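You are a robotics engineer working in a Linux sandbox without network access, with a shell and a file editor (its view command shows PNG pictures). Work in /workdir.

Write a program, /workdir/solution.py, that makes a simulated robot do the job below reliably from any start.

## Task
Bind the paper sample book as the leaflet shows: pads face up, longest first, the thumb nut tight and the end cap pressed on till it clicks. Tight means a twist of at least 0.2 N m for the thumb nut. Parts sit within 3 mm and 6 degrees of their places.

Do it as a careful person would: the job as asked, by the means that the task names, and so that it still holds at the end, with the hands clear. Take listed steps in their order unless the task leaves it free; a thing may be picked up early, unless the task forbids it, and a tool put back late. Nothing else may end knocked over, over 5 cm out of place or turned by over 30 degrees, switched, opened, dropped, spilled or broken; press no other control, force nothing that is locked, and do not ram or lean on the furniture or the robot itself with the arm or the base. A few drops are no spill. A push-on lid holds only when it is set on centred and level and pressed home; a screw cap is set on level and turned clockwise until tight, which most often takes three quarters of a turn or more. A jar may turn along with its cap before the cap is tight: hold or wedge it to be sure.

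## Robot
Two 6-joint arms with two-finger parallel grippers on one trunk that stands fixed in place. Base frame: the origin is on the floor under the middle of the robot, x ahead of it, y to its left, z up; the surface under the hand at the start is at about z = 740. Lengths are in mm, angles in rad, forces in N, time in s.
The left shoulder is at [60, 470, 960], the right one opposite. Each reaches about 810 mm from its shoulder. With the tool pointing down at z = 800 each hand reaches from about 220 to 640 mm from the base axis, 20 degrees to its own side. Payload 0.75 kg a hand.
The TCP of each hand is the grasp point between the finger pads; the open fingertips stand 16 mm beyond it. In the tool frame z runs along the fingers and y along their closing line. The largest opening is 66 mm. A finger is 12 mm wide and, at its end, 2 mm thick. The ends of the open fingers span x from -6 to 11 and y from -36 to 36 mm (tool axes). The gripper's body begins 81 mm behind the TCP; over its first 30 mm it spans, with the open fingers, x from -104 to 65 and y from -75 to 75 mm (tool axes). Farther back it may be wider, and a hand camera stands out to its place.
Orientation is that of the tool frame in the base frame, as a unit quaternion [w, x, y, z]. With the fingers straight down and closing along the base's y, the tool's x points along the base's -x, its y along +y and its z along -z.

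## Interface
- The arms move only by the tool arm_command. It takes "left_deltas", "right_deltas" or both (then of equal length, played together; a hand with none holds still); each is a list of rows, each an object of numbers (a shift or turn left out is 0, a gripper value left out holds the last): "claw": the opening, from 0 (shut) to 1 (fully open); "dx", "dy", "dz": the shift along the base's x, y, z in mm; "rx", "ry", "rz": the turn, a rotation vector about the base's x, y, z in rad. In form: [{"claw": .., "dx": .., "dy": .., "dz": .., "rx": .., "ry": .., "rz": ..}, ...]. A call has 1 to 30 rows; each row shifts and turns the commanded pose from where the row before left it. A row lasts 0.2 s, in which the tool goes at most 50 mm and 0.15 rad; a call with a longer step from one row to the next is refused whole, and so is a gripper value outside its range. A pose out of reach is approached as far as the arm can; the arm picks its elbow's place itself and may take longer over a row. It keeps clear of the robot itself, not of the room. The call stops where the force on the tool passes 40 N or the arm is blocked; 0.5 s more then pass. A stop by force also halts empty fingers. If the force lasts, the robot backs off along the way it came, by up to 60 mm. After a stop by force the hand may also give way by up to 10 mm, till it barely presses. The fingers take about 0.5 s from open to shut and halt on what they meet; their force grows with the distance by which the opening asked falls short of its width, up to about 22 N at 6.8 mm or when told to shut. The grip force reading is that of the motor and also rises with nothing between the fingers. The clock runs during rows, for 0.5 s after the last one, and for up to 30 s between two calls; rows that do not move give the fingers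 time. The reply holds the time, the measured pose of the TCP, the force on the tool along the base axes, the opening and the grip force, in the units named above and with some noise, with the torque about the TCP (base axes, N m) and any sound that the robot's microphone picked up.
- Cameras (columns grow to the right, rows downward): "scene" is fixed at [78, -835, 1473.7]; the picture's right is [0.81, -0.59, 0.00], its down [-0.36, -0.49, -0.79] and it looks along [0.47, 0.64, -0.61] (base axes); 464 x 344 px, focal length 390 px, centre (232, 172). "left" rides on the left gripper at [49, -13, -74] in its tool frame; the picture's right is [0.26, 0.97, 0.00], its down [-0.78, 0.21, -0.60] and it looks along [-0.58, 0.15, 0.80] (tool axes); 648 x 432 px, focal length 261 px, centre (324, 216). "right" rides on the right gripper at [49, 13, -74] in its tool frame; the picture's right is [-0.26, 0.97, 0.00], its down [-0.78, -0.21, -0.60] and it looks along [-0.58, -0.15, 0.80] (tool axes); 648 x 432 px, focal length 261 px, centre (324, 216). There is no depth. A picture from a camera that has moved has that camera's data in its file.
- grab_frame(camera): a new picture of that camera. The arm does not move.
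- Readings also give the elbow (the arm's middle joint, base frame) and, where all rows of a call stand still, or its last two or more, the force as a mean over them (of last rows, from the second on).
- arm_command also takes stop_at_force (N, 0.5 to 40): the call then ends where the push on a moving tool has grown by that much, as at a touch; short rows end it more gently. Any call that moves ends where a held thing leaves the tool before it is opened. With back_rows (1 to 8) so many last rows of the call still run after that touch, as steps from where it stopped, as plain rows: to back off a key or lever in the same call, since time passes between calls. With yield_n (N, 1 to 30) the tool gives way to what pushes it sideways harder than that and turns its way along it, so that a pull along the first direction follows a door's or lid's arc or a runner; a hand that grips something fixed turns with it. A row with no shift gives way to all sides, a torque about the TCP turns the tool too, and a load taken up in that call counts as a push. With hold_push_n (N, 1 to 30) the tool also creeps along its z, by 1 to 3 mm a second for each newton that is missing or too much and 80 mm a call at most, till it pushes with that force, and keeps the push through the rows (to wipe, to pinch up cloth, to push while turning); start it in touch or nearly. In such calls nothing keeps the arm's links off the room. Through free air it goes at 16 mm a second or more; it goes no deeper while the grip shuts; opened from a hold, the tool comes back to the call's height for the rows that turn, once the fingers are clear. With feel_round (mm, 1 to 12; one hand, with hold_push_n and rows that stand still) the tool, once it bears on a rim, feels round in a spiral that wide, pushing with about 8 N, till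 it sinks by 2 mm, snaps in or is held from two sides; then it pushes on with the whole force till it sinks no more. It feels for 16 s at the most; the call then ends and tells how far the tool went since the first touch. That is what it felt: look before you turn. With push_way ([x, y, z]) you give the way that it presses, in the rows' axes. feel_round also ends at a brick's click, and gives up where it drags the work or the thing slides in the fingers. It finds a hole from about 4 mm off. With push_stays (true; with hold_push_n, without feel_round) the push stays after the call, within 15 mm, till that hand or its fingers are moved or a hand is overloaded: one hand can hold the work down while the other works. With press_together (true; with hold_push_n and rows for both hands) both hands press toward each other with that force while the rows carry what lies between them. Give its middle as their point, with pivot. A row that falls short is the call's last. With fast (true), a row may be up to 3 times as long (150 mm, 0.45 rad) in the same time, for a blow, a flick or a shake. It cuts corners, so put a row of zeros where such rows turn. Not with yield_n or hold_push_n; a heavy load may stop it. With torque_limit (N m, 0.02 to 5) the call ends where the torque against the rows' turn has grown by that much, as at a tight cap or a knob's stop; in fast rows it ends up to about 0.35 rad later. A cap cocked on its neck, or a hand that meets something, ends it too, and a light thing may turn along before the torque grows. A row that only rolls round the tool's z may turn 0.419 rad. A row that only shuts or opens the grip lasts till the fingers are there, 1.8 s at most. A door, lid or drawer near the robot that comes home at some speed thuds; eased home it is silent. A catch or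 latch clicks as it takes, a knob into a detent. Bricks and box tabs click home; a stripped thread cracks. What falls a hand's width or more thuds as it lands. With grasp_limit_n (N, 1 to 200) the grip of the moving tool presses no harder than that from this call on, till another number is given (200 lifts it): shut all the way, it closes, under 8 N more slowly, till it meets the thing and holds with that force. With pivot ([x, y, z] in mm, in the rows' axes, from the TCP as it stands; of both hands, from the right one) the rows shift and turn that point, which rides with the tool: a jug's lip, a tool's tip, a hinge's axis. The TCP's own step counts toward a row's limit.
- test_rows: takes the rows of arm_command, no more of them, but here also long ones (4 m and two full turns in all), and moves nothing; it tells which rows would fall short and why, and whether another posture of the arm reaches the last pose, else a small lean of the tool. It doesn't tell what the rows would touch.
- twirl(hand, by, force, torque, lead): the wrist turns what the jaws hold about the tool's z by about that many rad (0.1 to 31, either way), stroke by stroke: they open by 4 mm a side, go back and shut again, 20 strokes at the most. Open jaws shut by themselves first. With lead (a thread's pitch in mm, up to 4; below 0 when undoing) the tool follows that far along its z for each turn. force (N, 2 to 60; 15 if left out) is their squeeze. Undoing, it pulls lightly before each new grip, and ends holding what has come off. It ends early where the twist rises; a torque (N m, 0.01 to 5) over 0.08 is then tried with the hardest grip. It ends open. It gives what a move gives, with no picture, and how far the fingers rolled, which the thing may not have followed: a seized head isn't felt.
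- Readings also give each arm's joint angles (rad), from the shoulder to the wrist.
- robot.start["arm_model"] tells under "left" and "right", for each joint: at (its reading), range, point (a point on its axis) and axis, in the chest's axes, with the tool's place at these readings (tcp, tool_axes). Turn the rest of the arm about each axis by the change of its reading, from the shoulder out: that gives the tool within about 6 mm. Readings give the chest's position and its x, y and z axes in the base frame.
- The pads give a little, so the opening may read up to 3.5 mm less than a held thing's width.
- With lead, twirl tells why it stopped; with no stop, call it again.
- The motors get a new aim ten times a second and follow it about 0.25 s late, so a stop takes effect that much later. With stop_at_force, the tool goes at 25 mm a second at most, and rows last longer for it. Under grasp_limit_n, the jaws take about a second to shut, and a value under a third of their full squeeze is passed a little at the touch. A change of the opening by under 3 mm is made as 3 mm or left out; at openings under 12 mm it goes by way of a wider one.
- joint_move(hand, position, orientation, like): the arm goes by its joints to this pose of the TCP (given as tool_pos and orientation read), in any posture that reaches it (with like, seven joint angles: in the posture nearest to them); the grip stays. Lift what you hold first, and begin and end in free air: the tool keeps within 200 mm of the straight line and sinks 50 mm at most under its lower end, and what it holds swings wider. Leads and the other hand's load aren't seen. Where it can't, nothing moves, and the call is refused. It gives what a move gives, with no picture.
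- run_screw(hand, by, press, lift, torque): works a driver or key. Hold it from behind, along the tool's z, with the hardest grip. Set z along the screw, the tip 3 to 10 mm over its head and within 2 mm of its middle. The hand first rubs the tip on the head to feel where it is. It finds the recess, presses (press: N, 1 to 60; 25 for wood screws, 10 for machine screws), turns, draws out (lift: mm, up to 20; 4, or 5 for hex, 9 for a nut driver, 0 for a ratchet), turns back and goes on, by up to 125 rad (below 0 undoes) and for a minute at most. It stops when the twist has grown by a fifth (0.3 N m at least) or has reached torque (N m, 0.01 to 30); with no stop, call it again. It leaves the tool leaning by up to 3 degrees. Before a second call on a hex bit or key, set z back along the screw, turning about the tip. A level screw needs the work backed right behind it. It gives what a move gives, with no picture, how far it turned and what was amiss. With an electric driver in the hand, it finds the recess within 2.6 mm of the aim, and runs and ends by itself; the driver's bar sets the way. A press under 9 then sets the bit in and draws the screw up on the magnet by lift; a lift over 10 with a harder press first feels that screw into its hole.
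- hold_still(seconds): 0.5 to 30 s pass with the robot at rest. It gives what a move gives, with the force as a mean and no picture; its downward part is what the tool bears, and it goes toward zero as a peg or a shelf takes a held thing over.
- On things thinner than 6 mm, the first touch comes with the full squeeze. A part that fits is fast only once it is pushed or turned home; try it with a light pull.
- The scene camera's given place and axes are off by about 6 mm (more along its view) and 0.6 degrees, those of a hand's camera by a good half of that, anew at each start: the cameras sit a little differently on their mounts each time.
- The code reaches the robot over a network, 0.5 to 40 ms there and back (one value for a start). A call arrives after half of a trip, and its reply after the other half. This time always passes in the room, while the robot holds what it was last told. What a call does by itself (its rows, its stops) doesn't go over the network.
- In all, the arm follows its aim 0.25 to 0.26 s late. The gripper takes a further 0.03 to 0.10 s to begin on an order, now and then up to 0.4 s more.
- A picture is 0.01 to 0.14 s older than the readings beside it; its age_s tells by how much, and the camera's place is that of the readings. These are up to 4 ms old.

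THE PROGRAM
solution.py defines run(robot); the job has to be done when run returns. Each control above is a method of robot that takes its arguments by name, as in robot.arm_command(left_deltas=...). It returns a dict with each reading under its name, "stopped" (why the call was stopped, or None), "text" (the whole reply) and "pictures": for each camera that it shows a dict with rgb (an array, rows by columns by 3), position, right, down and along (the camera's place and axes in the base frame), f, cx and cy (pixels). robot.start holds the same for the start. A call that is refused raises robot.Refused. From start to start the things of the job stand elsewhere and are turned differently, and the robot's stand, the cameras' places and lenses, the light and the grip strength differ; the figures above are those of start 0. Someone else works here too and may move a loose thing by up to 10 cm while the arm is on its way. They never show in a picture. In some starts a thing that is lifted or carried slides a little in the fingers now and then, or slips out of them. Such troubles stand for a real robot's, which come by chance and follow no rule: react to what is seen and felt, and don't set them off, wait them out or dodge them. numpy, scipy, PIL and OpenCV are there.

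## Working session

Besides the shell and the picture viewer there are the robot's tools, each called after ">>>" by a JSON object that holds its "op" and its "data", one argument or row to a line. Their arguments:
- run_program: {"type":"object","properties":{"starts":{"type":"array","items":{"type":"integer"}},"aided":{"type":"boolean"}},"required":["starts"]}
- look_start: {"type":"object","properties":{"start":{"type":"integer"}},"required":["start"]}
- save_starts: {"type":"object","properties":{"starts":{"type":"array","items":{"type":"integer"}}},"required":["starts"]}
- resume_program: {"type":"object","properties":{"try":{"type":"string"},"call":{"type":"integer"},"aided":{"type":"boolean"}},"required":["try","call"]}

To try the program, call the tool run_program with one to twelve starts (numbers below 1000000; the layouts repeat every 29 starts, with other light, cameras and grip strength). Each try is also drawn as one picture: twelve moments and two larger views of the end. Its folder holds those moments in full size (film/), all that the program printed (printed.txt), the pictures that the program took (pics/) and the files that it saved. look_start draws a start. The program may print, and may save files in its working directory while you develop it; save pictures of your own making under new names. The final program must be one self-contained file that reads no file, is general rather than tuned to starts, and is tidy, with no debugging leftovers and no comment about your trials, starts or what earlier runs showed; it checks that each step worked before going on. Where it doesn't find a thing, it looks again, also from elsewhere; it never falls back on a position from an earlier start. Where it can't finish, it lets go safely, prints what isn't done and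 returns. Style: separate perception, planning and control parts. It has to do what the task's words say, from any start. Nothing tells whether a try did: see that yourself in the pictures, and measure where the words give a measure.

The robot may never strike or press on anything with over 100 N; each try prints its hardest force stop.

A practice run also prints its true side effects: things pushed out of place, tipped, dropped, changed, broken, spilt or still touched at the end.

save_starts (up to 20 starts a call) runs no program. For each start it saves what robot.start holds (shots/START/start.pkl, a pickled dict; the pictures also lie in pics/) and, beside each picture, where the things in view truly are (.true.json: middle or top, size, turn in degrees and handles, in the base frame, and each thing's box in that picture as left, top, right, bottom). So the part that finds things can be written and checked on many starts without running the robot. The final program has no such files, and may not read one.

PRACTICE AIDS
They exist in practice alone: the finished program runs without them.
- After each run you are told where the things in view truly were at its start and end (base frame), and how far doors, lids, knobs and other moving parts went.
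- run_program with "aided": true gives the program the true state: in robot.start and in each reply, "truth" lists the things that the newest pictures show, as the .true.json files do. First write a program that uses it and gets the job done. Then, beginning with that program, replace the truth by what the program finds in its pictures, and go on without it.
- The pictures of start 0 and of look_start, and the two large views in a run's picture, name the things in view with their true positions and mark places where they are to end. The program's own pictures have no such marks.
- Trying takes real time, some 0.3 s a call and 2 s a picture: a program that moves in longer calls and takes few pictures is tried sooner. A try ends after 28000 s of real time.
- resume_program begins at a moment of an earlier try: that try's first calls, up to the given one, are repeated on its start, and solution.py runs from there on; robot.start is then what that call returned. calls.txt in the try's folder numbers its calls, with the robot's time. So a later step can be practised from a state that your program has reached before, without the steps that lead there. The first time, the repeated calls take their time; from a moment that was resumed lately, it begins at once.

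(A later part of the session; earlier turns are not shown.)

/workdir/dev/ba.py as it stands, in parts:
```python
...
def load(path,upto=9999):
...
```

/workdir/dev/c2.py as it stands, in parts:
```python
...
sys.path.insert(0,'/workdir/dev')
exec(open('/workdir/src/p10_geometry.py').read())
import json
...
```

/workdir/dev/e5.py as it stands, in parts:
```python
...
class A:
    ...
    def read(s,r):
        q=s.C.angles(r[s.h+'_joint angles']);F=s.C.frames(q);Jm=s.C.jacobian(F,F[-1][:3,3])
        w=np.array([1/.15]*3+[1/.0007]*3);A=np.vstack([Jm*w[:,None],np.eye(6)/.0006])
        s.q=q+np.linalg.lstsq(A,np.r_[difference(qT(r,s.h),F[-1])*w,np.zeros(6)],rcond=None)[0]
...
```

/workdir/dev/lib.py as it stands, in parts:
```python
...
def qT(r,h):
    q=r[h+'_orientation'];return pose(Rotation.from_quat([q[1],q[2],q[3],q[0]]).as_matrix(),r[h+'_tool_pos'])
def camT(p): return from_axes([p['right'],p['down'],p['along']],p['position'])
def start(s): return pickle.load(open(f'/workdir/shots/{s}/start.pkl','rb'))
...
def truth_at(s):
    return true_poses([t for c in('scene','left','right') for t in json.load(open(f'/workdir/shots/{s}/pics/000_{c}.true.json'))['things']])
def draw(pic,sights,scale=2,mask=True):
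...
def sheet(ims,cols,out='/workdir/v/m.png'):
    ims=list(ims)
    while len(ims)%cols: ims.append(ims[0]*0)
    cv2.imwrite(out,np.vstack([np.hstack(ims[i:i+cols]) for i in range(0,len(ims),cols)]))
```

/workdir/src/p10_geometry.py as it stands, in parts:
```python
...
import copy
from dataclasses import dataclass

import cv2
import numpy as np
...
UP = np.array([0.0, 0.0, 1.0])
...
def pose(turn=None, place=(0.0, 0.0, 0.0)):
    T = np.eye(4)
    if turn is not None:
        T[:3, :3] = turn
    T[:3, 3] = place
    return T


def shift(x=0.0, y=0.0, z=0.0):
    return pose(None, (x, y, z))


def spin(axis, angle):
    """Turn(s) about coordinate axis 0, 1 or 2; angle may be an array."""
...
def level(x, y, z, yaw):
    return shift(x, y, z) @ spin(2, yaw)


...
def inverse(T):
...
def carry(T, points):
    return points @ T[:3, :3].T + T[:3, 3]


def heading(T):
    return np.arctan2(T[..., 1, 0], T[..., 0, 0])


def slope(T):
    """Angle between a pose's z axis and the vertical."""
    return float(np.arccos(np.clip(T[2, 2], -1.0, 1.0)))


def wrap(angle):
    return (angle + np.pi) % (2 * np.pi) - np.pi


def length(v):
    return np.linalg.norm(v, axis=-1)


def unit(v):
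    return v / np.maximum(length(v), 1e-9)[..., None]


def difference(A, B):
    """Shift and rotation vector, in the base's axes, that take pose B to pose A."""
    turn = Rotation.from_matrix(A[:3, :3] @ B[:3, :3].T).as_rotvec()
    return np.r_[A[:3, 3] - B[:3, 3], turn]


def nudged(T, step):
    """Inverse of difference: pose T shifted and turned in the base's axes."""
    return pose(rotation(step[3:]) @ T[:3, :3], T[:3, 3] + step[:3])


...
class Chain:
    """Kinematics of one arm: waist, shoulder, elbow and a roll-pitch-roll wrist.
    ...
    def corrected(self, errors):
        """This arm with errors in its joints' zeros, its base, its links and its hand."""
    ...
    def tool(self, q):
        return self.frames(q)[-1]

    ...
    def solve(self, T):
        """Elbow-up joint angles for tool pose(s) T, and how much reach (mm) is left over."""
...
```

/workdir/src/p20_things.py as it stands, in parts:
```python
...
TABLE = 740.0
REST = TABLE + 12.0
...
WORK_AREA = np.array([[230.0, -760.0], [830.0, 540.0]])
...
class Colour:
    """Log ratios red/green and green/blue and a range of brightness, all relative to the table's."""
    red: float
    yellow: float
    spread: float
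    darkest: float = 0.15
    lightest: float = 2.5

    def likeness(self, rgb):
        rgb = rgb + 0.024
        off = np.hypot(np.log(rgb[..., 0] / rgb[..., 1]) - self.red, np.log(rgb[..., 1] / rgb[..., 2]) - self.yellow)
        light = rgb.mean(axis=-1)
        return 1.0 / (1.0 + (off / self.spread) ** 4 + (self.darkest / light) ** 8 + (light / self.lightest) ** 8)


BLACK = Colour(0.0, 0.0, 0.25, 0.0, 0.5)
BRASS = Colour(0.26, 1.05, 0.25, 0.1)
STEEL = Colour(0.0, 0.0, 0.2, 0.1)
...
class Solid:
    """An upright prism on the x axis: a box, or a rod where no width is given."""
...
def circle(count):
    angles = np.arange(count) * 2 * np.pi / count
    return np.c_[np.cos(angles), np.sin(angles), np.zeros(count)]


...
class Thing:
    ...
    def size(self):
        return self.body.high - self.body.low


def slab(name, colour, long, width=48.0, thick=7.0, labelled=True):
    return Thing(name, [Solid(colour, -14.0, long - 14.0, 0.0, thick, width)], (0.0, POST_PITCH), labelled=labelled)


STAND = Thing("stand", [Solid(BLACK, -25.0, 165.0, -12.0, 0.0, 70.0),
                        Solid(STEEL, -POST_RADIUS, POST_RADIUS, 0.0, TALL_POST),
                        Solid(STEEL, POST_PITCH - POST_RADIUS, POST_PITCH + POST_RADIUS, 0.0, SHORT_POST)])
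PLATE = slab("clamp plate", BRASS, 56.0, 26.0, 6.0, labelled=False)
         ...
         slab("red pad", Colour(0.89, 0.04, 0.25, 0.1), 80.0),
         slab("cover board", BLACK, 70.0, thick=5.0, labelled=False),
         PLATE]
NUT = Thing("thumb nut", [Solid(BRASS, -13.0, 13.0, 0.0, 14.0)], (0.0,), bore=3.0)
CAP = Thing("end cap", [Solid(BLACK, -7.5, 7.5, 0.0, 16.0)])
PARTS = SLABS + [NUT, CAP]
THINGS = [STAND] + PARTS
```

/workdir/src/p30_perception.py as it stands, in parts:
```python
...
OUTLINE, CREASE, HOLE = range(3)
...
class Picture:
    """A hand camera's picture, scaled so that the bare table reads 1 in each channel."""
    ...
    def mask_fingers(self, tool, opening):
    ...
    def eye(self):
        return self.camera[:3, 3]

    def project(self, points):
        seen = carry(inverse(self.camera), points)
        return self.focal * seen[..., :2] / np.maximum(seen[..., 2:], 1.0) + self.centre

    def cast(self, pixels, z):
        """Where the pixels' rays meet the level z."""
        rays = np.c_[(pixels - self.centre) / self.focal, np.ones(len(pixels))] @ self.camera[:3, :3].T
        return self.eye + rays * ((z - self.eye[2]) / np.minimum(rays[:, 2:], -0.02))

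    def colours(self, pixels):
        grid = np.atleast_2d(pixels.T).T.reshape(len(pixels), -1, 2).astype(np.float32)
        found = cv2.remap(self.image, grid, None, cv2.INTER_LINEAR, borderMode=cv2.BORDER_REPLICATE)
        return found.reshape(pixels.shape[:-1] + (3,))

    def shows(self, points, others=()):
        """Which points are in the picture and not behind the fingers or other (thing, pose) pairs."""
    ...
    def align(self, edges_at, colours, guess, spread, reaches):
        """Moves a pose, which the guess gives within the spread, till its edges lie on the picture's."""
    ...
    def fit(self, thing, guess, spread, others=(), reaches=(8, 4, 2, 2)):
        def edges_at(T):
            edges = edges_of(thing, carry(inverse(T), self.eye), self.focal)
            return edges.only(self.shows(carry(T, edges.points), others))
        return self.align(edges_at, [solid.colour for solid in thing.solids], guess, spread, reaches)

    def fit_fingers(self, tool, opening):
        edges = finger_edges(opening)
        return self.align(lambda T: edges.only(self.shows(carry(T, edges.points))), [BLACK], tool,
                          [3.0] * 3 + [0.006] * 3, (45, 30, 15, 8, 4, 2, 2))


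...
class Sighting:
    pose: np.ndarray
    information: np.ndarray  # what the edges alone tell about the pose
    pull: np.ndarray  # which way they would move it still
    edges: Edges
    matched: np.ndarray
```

View /workdir/v/m.png

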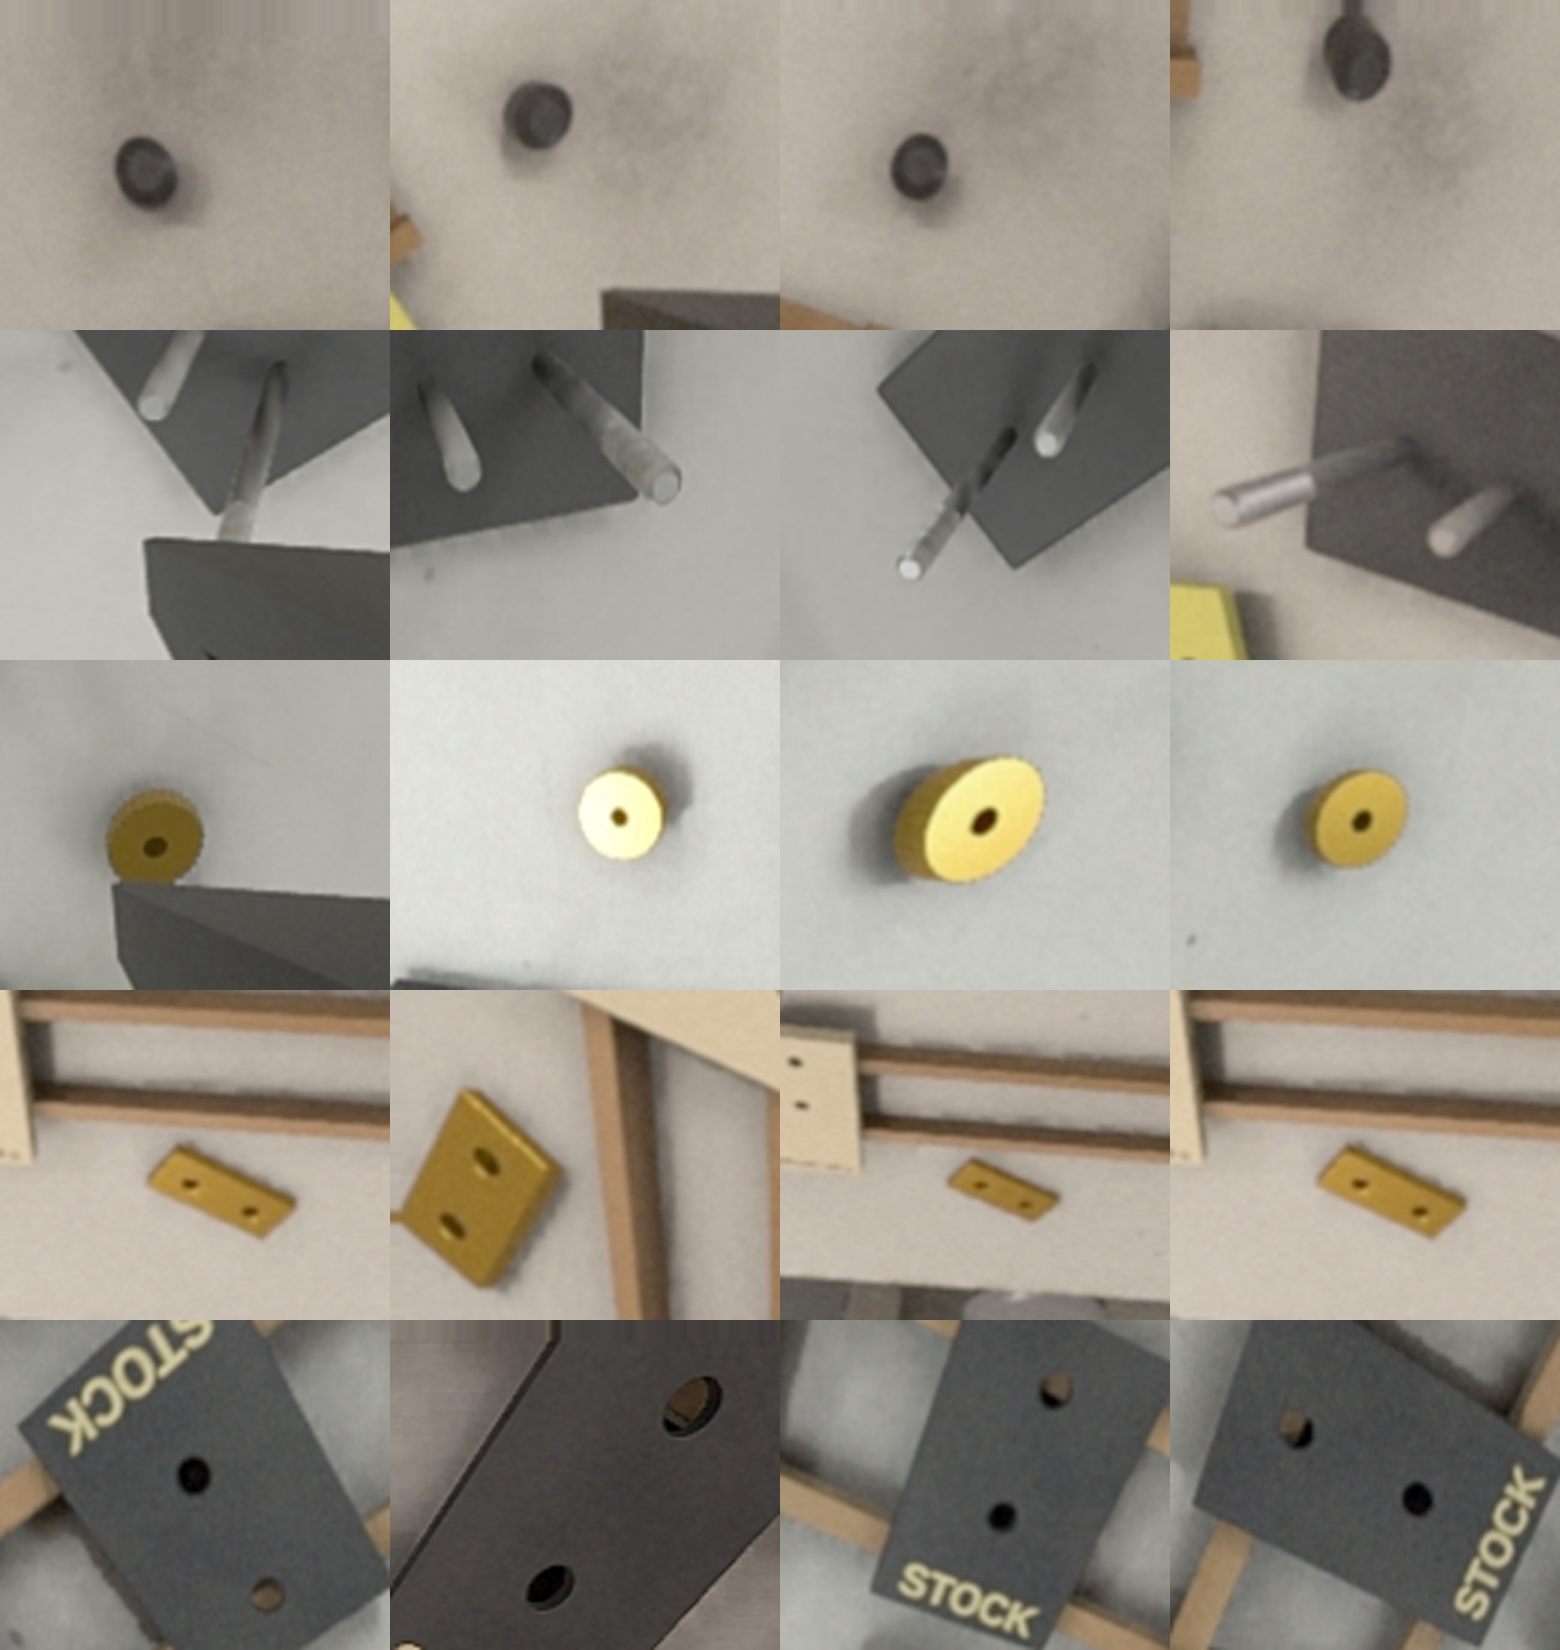

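```bash
cd /workdir && python3 - <<'E'
import re
p='src/p20_things.py';s=open(p).read()
s=s.replace('''    lightest: float = 2.5

''','''    lightest: float = 4.0
    glint: "Colour" = None

''')
s=s.replace('''        return 1.0 / (1.0 + (off / self.spread) ** 4 + (self.darkest / light) ** 8 + (light / self.lightest) ** 8)
''','''        like = 1.0 / (1.0 + (off / self.spread) ** 4 + (self.darkest / light) ** 8 + (light / self.lightest) ** 8)
        return np.maximum(like, self.glint.likeness(rgb)) if self.glint else like
''')
s=s.replace("BRASS = Colour(0.26, 1.05, 0.25, 0.1)","BRASS = Colour(0.26, 1.05, 0.28, 0.1, glint=Colour(0.1, 0.6, 0.45, 1.05))")
s=s.replace('CAP = Thing("end cap", [Solid(BLACK, -7.5, 7.5, 0.0, 16.0)])','CAP = Thing("end cap", [Solid(BLACK, -7.5, 7.5, 0.0, 14.0)])  # up to its chamfer')
open(p,'w').write(s)
p='src/p30_perception.py';s=open(p).read()
s=s.replace('''        return self.align(edges_at, [solid.colour for solid in thing.solids], guess, spread, reaches)
''','''        sighting = self.align(edges_at, [solid.colour for solid in thing.solids], guess, spread, reaches)
        return sighting and self.judge(thing, sighting, others)

    def judge(self, thing, sighting, others):
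        """Rates a fit by its outline, its colour, and its holes or posts."""
        body, edges, T = thing.body, sighting.edges, sighting.pose
        face = carry(T, thing.face())
        shown = self.shows(face, others)
        outline = (edges.kinds == OUTLINE) & (edges.solids == 0)
        if outline.sum() < 8 or shown.sum() < 3:
            return None
        fill = body.colour.likeness(self.colours(self.project(face[shown]))).mean()
        around = edges.points[outline] + 5.0 * unit((edges.points[outline] - body.middle) / thing.size * [1, 1, 0.3])
        spill = body.colour.likeness(self.colours(self.project(carry(T, around)))).mean()
        marks = [(edges.kinds == HOLE) & (np.abs(edges.points[:, 0] - x) < 5.0) for x in thing.holes]
        marks += [edges.solids == k for k in range(1, len(thing.solids))]
        rates = [sighting.matched[mark].mean() for mark in marks if mark.sum() >= 10]
        sighting.share = shown.mean()
        sighting.score = sighting.matched[outline].mean() * min(1.0, fill / 0.8) * (1.0 - spill)
        sighting.marks = min(rates) if rates else float(not marks)
        return sighting

    def guesses(self, thing):
        """Rough poses for a thing, from the patches of its colour."""
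        body = thing.body
        floor = TABLE if body.round or thing is STAND else (TABLE + REST) / 2
        mask = ((body.colour.likeness(cv2.blur(self.image, (3, 3))) > 0.5) & self.clear).astype(np.uint8)
        mask = cv2.morphologyEx(mask, cv2.MORPH_OPEN, np.ones((3, 3), np.uint8))
        for contour in cv2.findContours(mask, cv2.RETR_EXTERNAL, cv2.CHAIN_APPROX_NONE)[0]:
            spots = self.cast(contour[:, 0], floor + 0.7 * thing.size[2])[:, :2].astype(np.float32)
            centre, sides, angle = cv2.minAreaRect(spots)
            filled = cv2.contourArea(spots) / thing.size[:2].prod()
            if not (0.3 < filled < 2.5 and (WORK_AREA[0] < centre).all() and (centre < WORK_AREA[1]).all()):
                continue
            for quarter in range(1 if body.round else 4):
                slack = thing.size[:2] - (sides[::-1] if quarter % 2 else sides)
                if (slack < -10.0 - 0.25 * thing.size[:2] - body.round * thing.size[2]).any():
                    continue
                middle = level(*centre, floor - body.low[2], np.radians(angle) + quarter * np.pi / 2)
                for dx, dy in product(*([0.0] if gap < 12.0 else [-gap / 2, gap / 2] for gap in slack)):
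                    yield middle @ shift(dx - body.middle[0], dy)

    def search(self, thing, others=()):
        """The best sure sighting of a thing anywhere in the picture, if there is one."""
        spread = [15.0, 15.0, 15.0, 0.05, 0.05, 0.2] if thing is not PLATE else [15.0] * 3 + [0.2] * 3
        sure = []
        for guess in self.guesses(thing):
            if self.shows(carry(guess, thing.face()), others).mean() > 0.25:
                reach = np.clip(8.0 * self.focal / length(guess[:3, 3] - self.eye), 5.0, 16.0)
                sighting = self.fit(thing, guess, spread, others, (reach, reach / 2, 3, 2, 2))
                if sighting and sighting.sure and abs(sighting.pose[2, 3] - guess[2, 3]) < 45.0:
                    sure.append(sighting)
        return max(sure, key=lambda s: s.score * s.marks, default=None)
''')
s=s.replace('''    matched: np.ndarray
''','''    matched: np.ndarray
    share: float = 0.0  # of its top that is in view
    score: float = 0.0
    marks: float = 0.0

    @property
    def fair(self):
        """Good enough for a thing that was expected there."""
        return self.score > 0.5 and self.share > 0.15

    @property
    def sure(self):
        return self.score > 0.55 and self.share > 0.4 and self.marks > 0.45
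''')
open(p,'w').write(s)
p='src/p20_things.py';s=open(p).read()
s=s.replace('''        return self.body.high - self.body.low
''','''        return self.body.high - self.body.low

    def face(self):
        """Points on the plain part of its top."""
        body = self.body
        if body.round:
            return 0.6 * body.rim + body.high[2] * UP
        xs = np.arange(body.low[0] + 4.0, body.high[0] - (14.0 if self.labelled else 3.0), 6.0)
        return np.array([[x, y * body.high[1], body.high[2]] for x in xs for y in (-0.8, -0.5, 0.5, 0.8)])
''')
s=s.replace('slab("cover board", BLACK, 70.0, thick=5.0, labelled=False)','slab("cover board", BLACK, 70.0, thick=5.0)')
open(p,'w').write(s)
p='src/p10_geometry.py';s=open(p).read()
s=s.replace("from dataclasses import dataclass\n","from dataclasses import dataclass\nfrom itertools import product\n")
open(p,'w').write(s)
E
cd dev && cat > t3.py <<'E'
from lib import *
import collections
ims=[];stat=collections.defaultdict(list);t0=time.time();N=0
for s in range(29):
    st=start(s);tr=truth_at(s)
    for h in('left','right'):
        sh=st['pictures'][h];pic=Picture(sh,camT(sh))
        f=pic.fit_fingers(qT(st,h),st[h+'_grip_width']);pic.mask_fingers(f.pose,st[h+'_grip_width']);S=[];N+=1;bad=False
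        for th in THINGS:
            g=pic.search(th);S.append(g)
            vis=pic.shows(carry(tr[th],th.face())).mean() if th in tr else -1
            if g:
                if th in tr:
                    d=length(carry(g.pose,th.body.middle)[:2]-carry(tr[th],th.body.middle)[:2]);a=abs(wrap(heading(g.pose)-heading(tr[th])))
                    if th is PLATE: a=min(a,np.pi-a)
                    ok=d<70 and(th.body.round or a<.3)
                    if not ok: print('FALSE',s,h,th.name,int(d),round(a,2),np.array([g.share,g.score,g.marks]),g.pose[:3,3]);bad=True
                    stat[th.name].append('T' if ok else 'F')
                    if ok: stat[th.name+'_s'].append([g.score,g.marks])
                else: print('extra',s,h,th.name,g.pose[:3,3],np.array([g.share,g.score,g.marks]))
            elif vis>.95: stat[th.name].append('m');print('miss',s,h,th.name,int(length(tr[th][:3,3]-pic.eye)))
        if bad: ims.append(draw(pic,S,1))
for th in THINGS: print(th.name,collections.Counter(stat[th.name]),np.percentile(stat[th.name+'_s'],[10,50],axis=0).T.ravel() if stat[th.name+'_s'] else '')
print((time.time()-t0)/N)
if ims: sheet(ims[:6],2)
E
OMP_NUM_THREADS=1 python3 t3.py
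```

```text
miss 0 left white pad 379
FALSE 0 left end cap 608 2.32 [0.68 0.76 1.  ] [574.5  306.82 735.74]
miss 0 right thumb nut 582
miss 1 left blue pad 444
miss 1 left thumb nut 496
miss 1 right clamp plate 458
miss 2 right pink pad 507
miss 2 right orange pad 456
miss 3 left white pad 483
FALSE 3 right end cap 292 2.96 [1.   0.57 1.  ] [ 637.96 -236.36  739.27]
miss 4 right pink pad 621
miss 5 left green pad 390
miss 5 left cover board 471
miss 5 right orange pad 559
miss 5 right clamp plate 771
miss 5 right thumb nut 480
miss 6 left white pad 570
miss 6 left blue pad 631
miss 6 left green pad 512
miss 6 right pink pad 518
miss 7 left white pad 487
miss 7 left green pad 436
FALSE 7 left cover board 538 0.2 [0.67 0.7  0.69] [ 798.96 -129.39  742.27]
extra 7 left end cap [501.13 -60.34 743.93] [0.68 0.7  1.  ]
miss 8 left green pad 434
miss 8 left cover board 506
miss 9 right cream pad 481
miss 9 right clamp plate 546
miss 9 right thumb nut 514
miss 10 left cover board 487
extra 10 left end cap [836.06 -83.83 734.99] [1.   0.68 1.  ]
miss 10 right pink pad 484
miss 10 right orange pad 434
extra 10 right end cap [ 801.49 -321.92  735.27] [1.   0.69 1.  ]
miss 11 left white pad 444
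miss 11 left blue pad 494
miss 11 right orange pad 458
FALSE 11 right end cap 281 1.01 [1.   0.68 1.  ] [ 812.88 -250.8   737.8 ]
miss 12 right clamp plate 690
miss 13 left cover board 522
miss 14 left white pad 437
miss 14 left blue pad 494
miss 14 right pink pad 631
miss 14 right clamp plate 489
miss 15 right pink pad 495
miss 16 left cover board 473
miss 16 right pink pad 506
miss 16 right orange pad 460
miss 17 left white pad 395
miss 17 left blue pad 442
miss 18 left blue pad 542
extra 19 left end cap [632.46 144.5  740.03] [1.   0.56 1.  ]
miss 19 right pink pad 410
miss 20 left cover board 555
miss 21 left white pad 475
miss 21 right clamp plate 637
miss 22 left blue pad 533
miss 22 right clamp plate 648
miss 23 right orange pad 506
extra 23 right end cap [ 830.11 -309.18  738.27] [1.   0.73 1.  ]
FALSE 24 left cover board 539 0.92 [0.56 0.7  0.56] [818.09 -41.25 745.42]
miss 24 right orange pad 524
miss 24 right thumb nut 530
miss 25 left white pad 367
miss 25 right thumb nut 610
miss 27 left white pad 500
miss 27 right pink pad 521
miss 28 left white pad 480
miss 28 left blue pad 521
miss 28 right pink pad 450
miss 28 right thumb nut 463
FALSE 28 right end cap 482 0.26 [1.   0.66 1.  ] [ 821.51 -348.61  739.75]
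stand Counter({'T': 30}) [0.78 0.94 0.48 0.71]
white pad Counter({'T': 28, 'm': 11}) [0.72 0.87 0.5  1.  ]
pink pad Counter({'T': 18, 'm': 10}) [0.72 0.8  0.56 0.78]
yellow pad Counter({'T': 37}) [0.9  0.97 0.6  0.88]
blue pad Counter({'T': 22, 'm': 8}) [0.72 0.85 0.71 1.  ]
green pad Counter({'T': 42, 'm': 4}) [0.89 0.94 0.56 0.84]
orange pad Counter({'T': 23, 'm': 7}) [0.85 0.95 0.56 0.69]
purple pad Counter({'T': 18}) [0.76 0.91 0.67 0.88]
cream pad Counter({'T': 14, 'm': 1}) [0.78 0.89 0.75 1.  ]
red pad Counter({'T': 21}) [0.81 0.87 0.75 1.  ]
cover board Counter({'m': 6, 'T': 5, 'F': 2}) [0.76 0.77 0.82 1.  ]
clamp plate Counter({'T': 12, 'm': 7}) [0.7  0.77 0.69 0.97]
thumb nut Counter({'T': 22, 'm': 7}) [0.57 0.69 0.69 1.  ]
end cap Counter({'T': 29, 'F': 4}) [0.98 0.99 1.   1.  ]
0.6999235975331274
```

```bash
cd /workdir/dev && cat > t4.py <<'E'
from lib import *
ims=[]
xs=np.arange(1000,150,-3.);ys=np.arange(700,-850,-3.)
G=np.stack(np.broadcast_arrays(xs[:,None],ys[None],740.),-1)
for s in list(range(0,29,2))+[3,5,27,9,25]:
    sh=start(s)['pictures']['scene'];pic=Picture(sh,camT(sh));u=pic.project(G).astype(np.float32)
    im=np.clip(cv2.remap(pic.image,u,None,cv2.INTER_LINEAR)*170,0,255).astype(np.uint8)[:,:,::-1].copy()
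    for x in(700,750,800,250): im[int((1000-x)/3),::4]=(0,0,255)
    for y in(-700,-300,0,300,500): im[::4,int((700-y)/3)]=(0,0,255)
    cv2.putText(im,str(s),(5,20),0,.7,(0,255,255),2);ims.append(im)
sheet(ims,4)
E
OMP_NUM_THREADS=1 python3 t4.py
```

```text
(no output)
```

View /workdir/v/m.png

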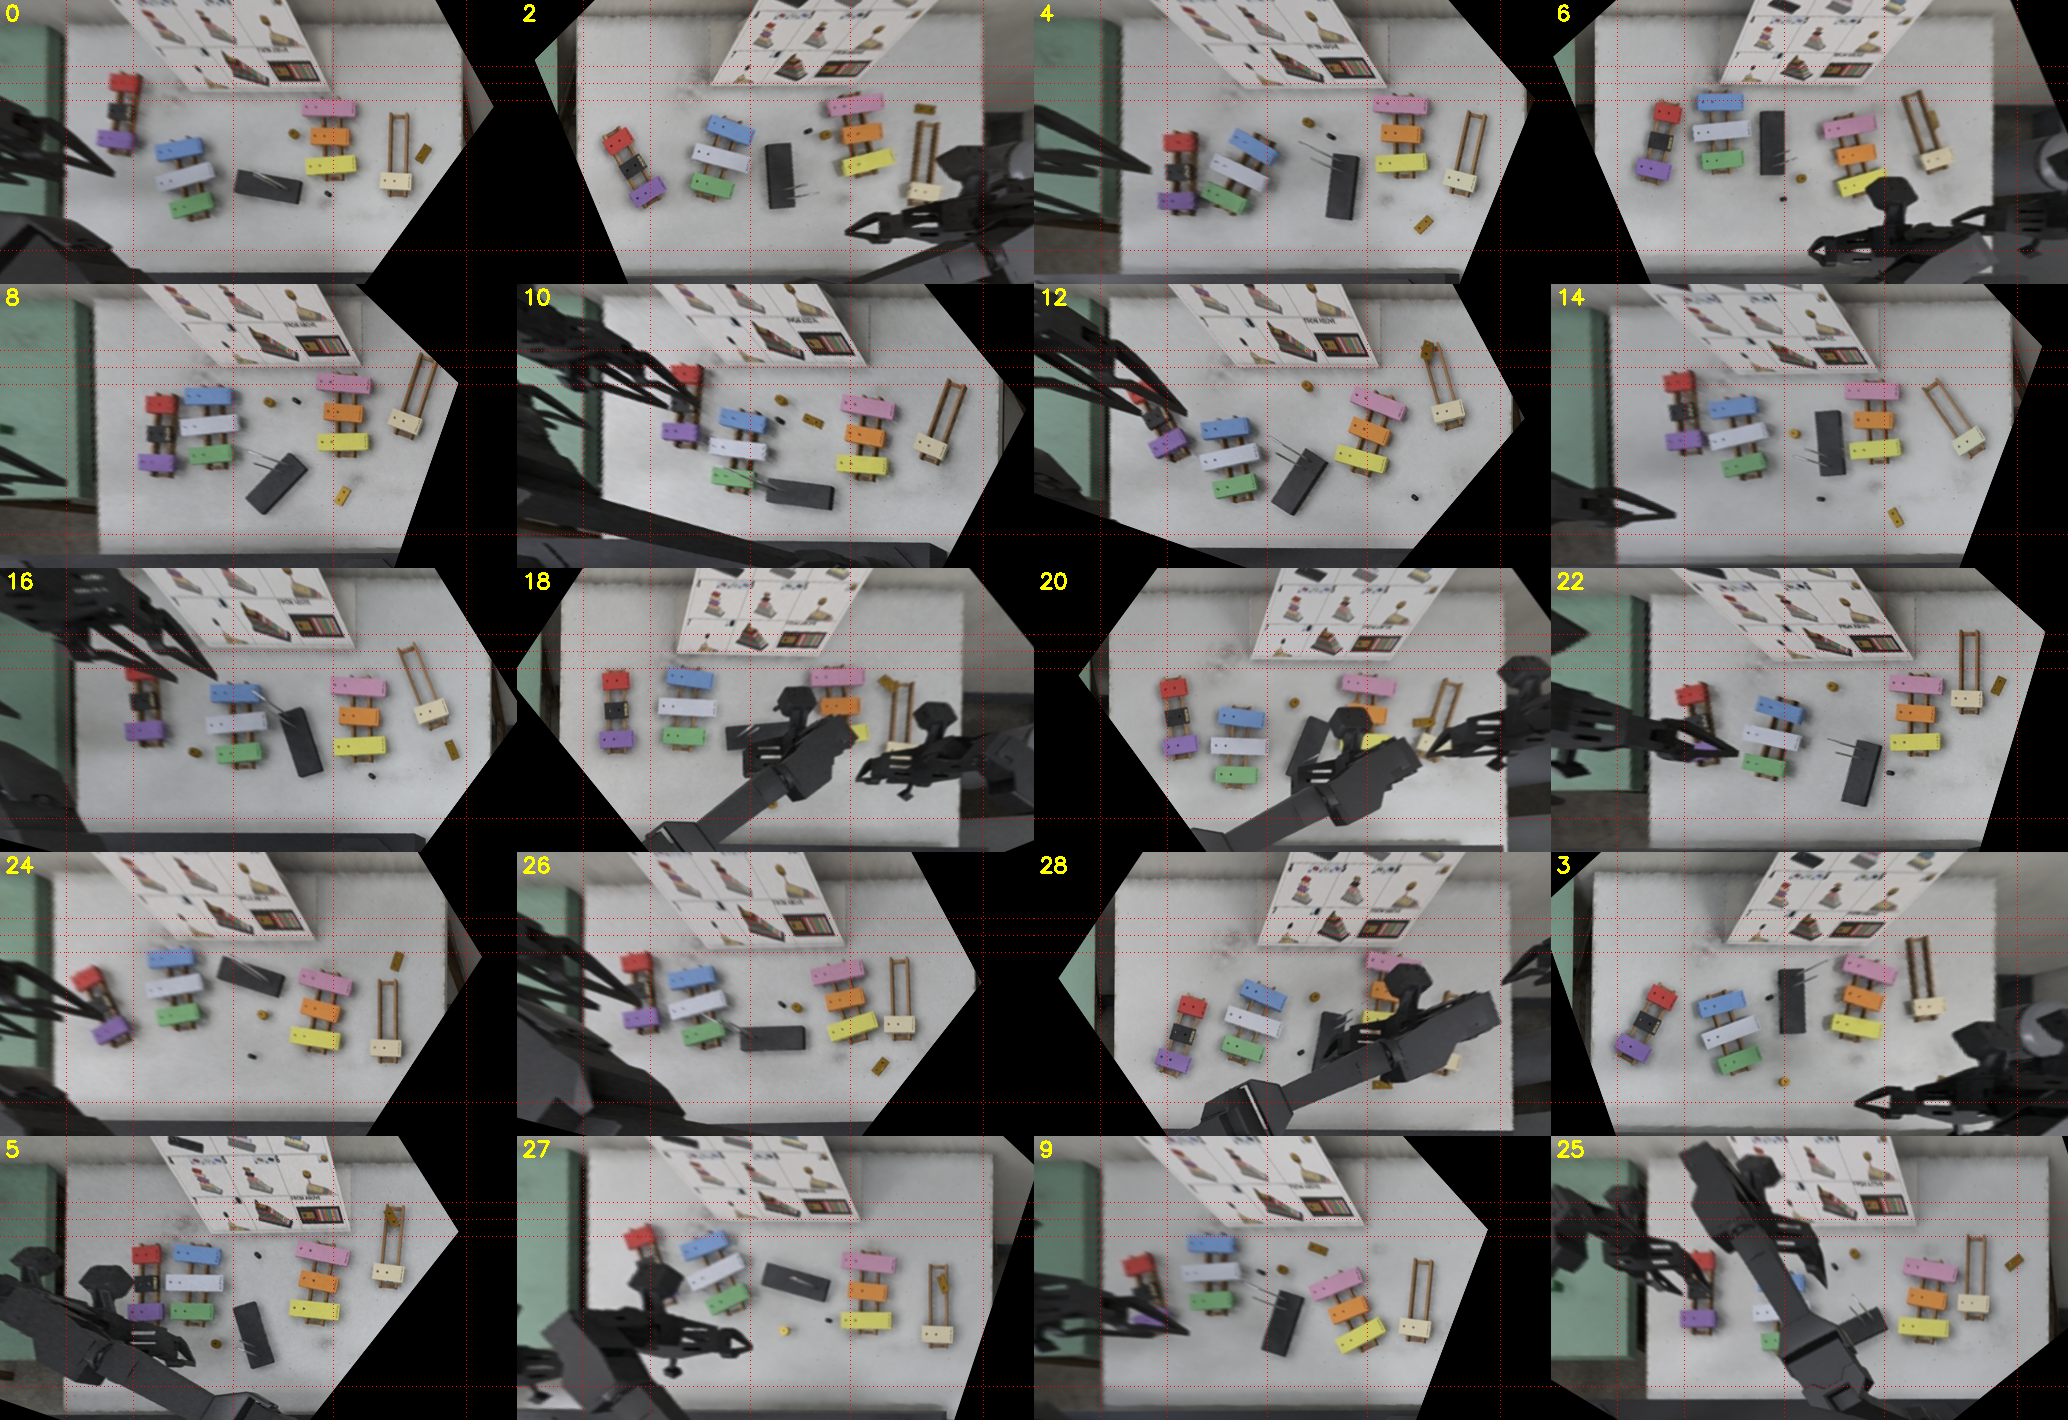

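```bash
cd /workdir && python3 - <<'E'
p='src/p30_perception.py';s=open(p).read()
s=s.replace('''        marks = [(edges.kinds == HOLE) & (np.abs(edges.points[:, 0] - x) < 5.0) for x in thing.holes]
        marks += [edges.solids == k for k in range(1, len(thing.solids))]
        rates = [sighting.matched[mark].mean() for mark in marks if mark.sum() >= 10]
        sighting.share = shown.mean()
        sighting.score = sighting.matched[outline].mean() * min(1.0, fill / 0.8) * (1.0 - spill)
        sighting.marks = min(rates) if rates else float(not marks)
        return sighting
''','''        sighting.share = shown.mean()
        sighting.score = sighting.matched[outline].mean() * min(1.0, fill / 0.8) * (1.0 - spill)
        posts = [edges.solids == k for k in range(1, len(thing.solids))]
        marks = [sighting.matched[post].mean() for post in posts if post.sum() >= 10]
        for x in thing.holes:
            spots = carry(T, np.vstack([1.5 * circle(4), 7.0 * circle(8)]) + [x, 0.0, body.high[2]])
            if self.shows(spots[:4], others).all():
                colours = np.log(self.colours(self.project(spots)) + 0.03)
                marks.append(min(1.0, np.median(length(colours[:4] - np.median(colours[4:], axis=0))) / 0.6))
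        if thing.holes or posts:
            sighting.marks = min(marks, default=0.0)
        else:
            sighting.marks = sighting.score ** 3
        return sighting
''')
open(p,'w').write(s)
E
cat > src/p40_world.py <<'E'


class World:
    """Where the things are and how the arms truly stand: one Kalman filter, fed with sightings.

    Each arm has the errors of Chain.corrected; the last six change as the arm moves about.
    """

    ARM_SPREAD = np.array([0.02, 0.03, 0.03, 0.05, 0.03, 0.07] + [4.0] * 3 + [0.012, 0.012, 0.0] + [2.0] * 2
                          + [0.4] * 3 + [0.002] * 3 + [0.45] * 3 + [0.003] * 3)
    UNKNOWN = np.array([60.0] * 3 + [0.6] * 3)
    MODEL_ERROR = np.array([0.1] * 3 + [0.0015] * 3)

    def __init__(self, chains):
        self.nominal = chains
        self.errors = {hand: np.zeros(26) for hand in chains}
        self.mounts = {}
        self.postures = {}
        self.poses = {}
        self.slots = {hand: np.arange(26) + 26 * k for k, hand in enumerate(chains)}
        self.slots.update({thing: np.arange(6) + 26 * len(chains) + 6 * k for k, thing in enumerate(THINGS)})
        self.P = np.diag(np.r_[np.tile(self.ARM_SPREAD, len(chains)), np.tile(self.UNKNOWN, len(THINGS))] ** 2)

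    def chain(self, hand):
        return self.nominal[hand].corrected(self.errors[hand])

    def camera(self, hand):
        return self.chain(hand).tool(self.postures[hand]) @ self.mounts[hand]

    def moved(self, hand, q):
        """The arm looks from a new posture: what was learned about the last spot fades."""
        keep = np.exp(-length(q - self.postures.get(hand, q)) / 0.8 - 0.03)
        self.postures[hand] = q
        local = self.slots[hand][20:]
        self.errors[hand][20:] *= keep
        self.P[local] *= keep
        self.P[:, local] *= keep
        self.P[local, local] += (1.0 - keep ** 2) * self.ARM_SPREAD[20:] ** 2

    def put(self, thing, T, spread):
        """Starts anew with a thing at about this pose."""
        slot = self.slots[thing]
        self.poses[thing] = T
        self.P[slot], self.P[:, slot] = 0.0, 0.0
        self.P[slot, slot] = np.square(spread)

    def loosen(self, thing, spread):
        slot = self.slots[thing]
        self.P[slot, slot] += np.square(spread)

    def forget(self, thing):
        self.poses.pop(thing, None)

    def dependence(self, hand, thing, T):
        """How the pose in which a thing appears to the camera depends on the filter's state."""
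        q = self.postures[hand]
        held = inverse(self.chain(hand).tool(q)) @ T
        H = np.zeros((6, len(self.P)))
        H[:, self.slots[thing]] = np.eye(6)
        for column, step in zip(self.slots[hand], np.eye(26) * 1e-4):
            H[:, column] = -1e4 * difference(self.nominal[hand].corrected(self.errors[hand] + step).tool(q) @ held, T)
        return H

    def spread(self, hand, thing):
        H = self.dependence(hand, thing, self.poses[thing])
        return np.sqrt(np.diag(H @ self.P @ H.T))

    def correct(self, H, surprise, R, gate=np.inf):
        """A Kalman step, unless the surprise is beyond the gate."""
        S = H @ self.P @ H.T + R
        if surprise @ np.linalg.solve(S, surprise) > gate:
            return False
        gain = np.linalg.solve(S, H @ self.P).T
        step = gain @ surprise
        self.P -= gain @ H @ self.P
        self.P = (self.P + self.P.T) / 2
        for hand in self.errors:
            self.errors[hand] += step[self.slots[hand]]
        for thing in self.poses:
            self.poses[thing] = nudged(self.poses[thing], step[self.slots[thing]])
        return True

    def observe(self, hand, thing, sighting):
        """Takes in a sighting; where it contradicts what was known, the thing has moved."""
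        noise = np.linalg.inv(sighting.information + np.diag(self.UNKNOWN ** -2.0))
        R = noise + np.diag(self.MODEL_ERROR ** 2)
        H = self.dependence(hand, thing, sighting.pose)
        seen = sighting.pose
        if thing in self.poses and (thing.body.round or thing is PLATE):
            self.poses[thing] = thing.twin(self.poses[thing], seen)
        if thing not in self.poses or not self.correct(
                H, difference(seen, self.poses[thing]) + noise @ sighting.pull, R, 45.0):
            self.put(thing, seen, self.UNKNOWN)
            self.correct(H, noise @ sighting.pull, R)
        for known in self.poses:
            self.settle(known)

    def settle(self, thing):
        """A thing that may well lie level on the table or on a rest does so."""
        slot, rows = self.slots[thing], np.eye(len(self.P))
        if self.P[slot[3], slot[3]] > 0.002 ** 2:
            tilt = np.cross(self.poses[thing][:3, 2], UP)
            tilt *= slope(self.poses[thing]) / max(length(tilt), 1e-9)
            if not self.correct(rows[slot[3:5]], tilt[:2], np.eye(2) * 0.001 ** 2, 16.0):
                return
        z, variance = self.poses[thing][2, 3], self.P[slot[2], slot[2]]
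        if variance > 0.2 ** 2 and (variance < 2.5 ** 2 or thing is STAND):
            floor = REST if thing is STAND or z > (TABLE + REST) / 2 else TABLE
            self.correct(rows[slot[2:3]], np.array([floor - z]), np.eye(1) * 0.15 ** 2, 12.0)
E
python3 - <<'E'
p='/workdir/src/p20_things.py';s=open(p).read()
s=s.replace('''    def face(self):''','''    def twin(self, T, like):
        """Of the poses in which a round or symmetric thing looks as at T, the one nearest to another."""
        turn = heading(inverse(T) @ like)
        if not self.body.round:
            turn = np.pi * np.round(turn / np.pi)
        return T @ shift(self.body.middle[0]) @ spin(2, turn) @ shift(-self.body.middle[0])

    def face(self):''')
open(p,'w').write(s)
E
cd dev && OMP_NUM_THREADS=1 python3 t3.py | grep -v '^miss'; python3 - <<'E'
import json,numpy as np
A=np.zeros((3,3));b=np.zeros(3)
for n,u in(('002',(307.5,246)),('004',(287.5,202.5)),('009',(306,213)),('017',(294,176))):
    c=json.load(open(f'/workdir/runs/004_start0/pics/{n}_right.json'))
    d=np.array(c['along'])+np.array(c['right'])*(u[0]-324)/260.9+np.array(c['down'])*(u[1]-216)/260.9;d/=np.linalg.norm(d)
    M=np.eye(3)-np.outer(d,d);A+=M;b+=M@c['position'];print(c['position'],d)
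print(np.linalg.solve(A,b))
E
```

```text
stand Counter({'T': 30}) [0.78 0.94 0.48 0.71]
white pad Counter({'T': 39, 'm': 1}) [0.72 0.87 0.71 1.  ]
pink pad Counter({'T': 28, 'm': 1}) [0.68 0.79 0.48 0.77]
yellow pad Counter({'T': 37}) [0.9  0.97 1.   1.  ]
blue pad Counter({'T': 27, 'm': 3}) [0.72 0.83 0.55 1.  ]
green pad Counter({'T': 46}) [0.89 0.94 1.   1.  ]
orange pad Counter({'T': 30}) [0.88 0.95 0.67 1.  ]
purple pad Counter({'T': 18}) [0.76 0.91 0.92 1.  ]
cream pad Counter({'T': 15}) [0.79 0.87 0.8  1.  ]
red pad Counter({'T': 20, 'm': 1}) [0.81 0.87 0.67 1.  ]
cover board Counter({'T': 6, 'm': 5}) [0.77 0.77 0.54 0.76]
clamp plate Counter({'T': 13, 'm': 6}) [0.7  0.77 0.82 0.98]
thumb nut Counter({'T': 22, 'm': 7}) [0.57 0.69 1.   1.  ]
end cap Counter({'T': 29}) [0.98 0.99 0.95 0.97]
0.7754585989590349
[361.4, -120.5, 1014.1] [ 0.97075608 -0.23877466  0.02488586]
[469.8, -121.0, 938.2] [ 0.94810306 -0.26645738  0.17349657]
[512.5, -159.6, 886.2] [ 0.93304601 -0.1996759   0.29925687]
[514.1, -158.4, 944.7] [ 0.9627369  -0.21771271  0.1604333 ]
[ 954.82263308 -259.01803469 1025.69309644]
```

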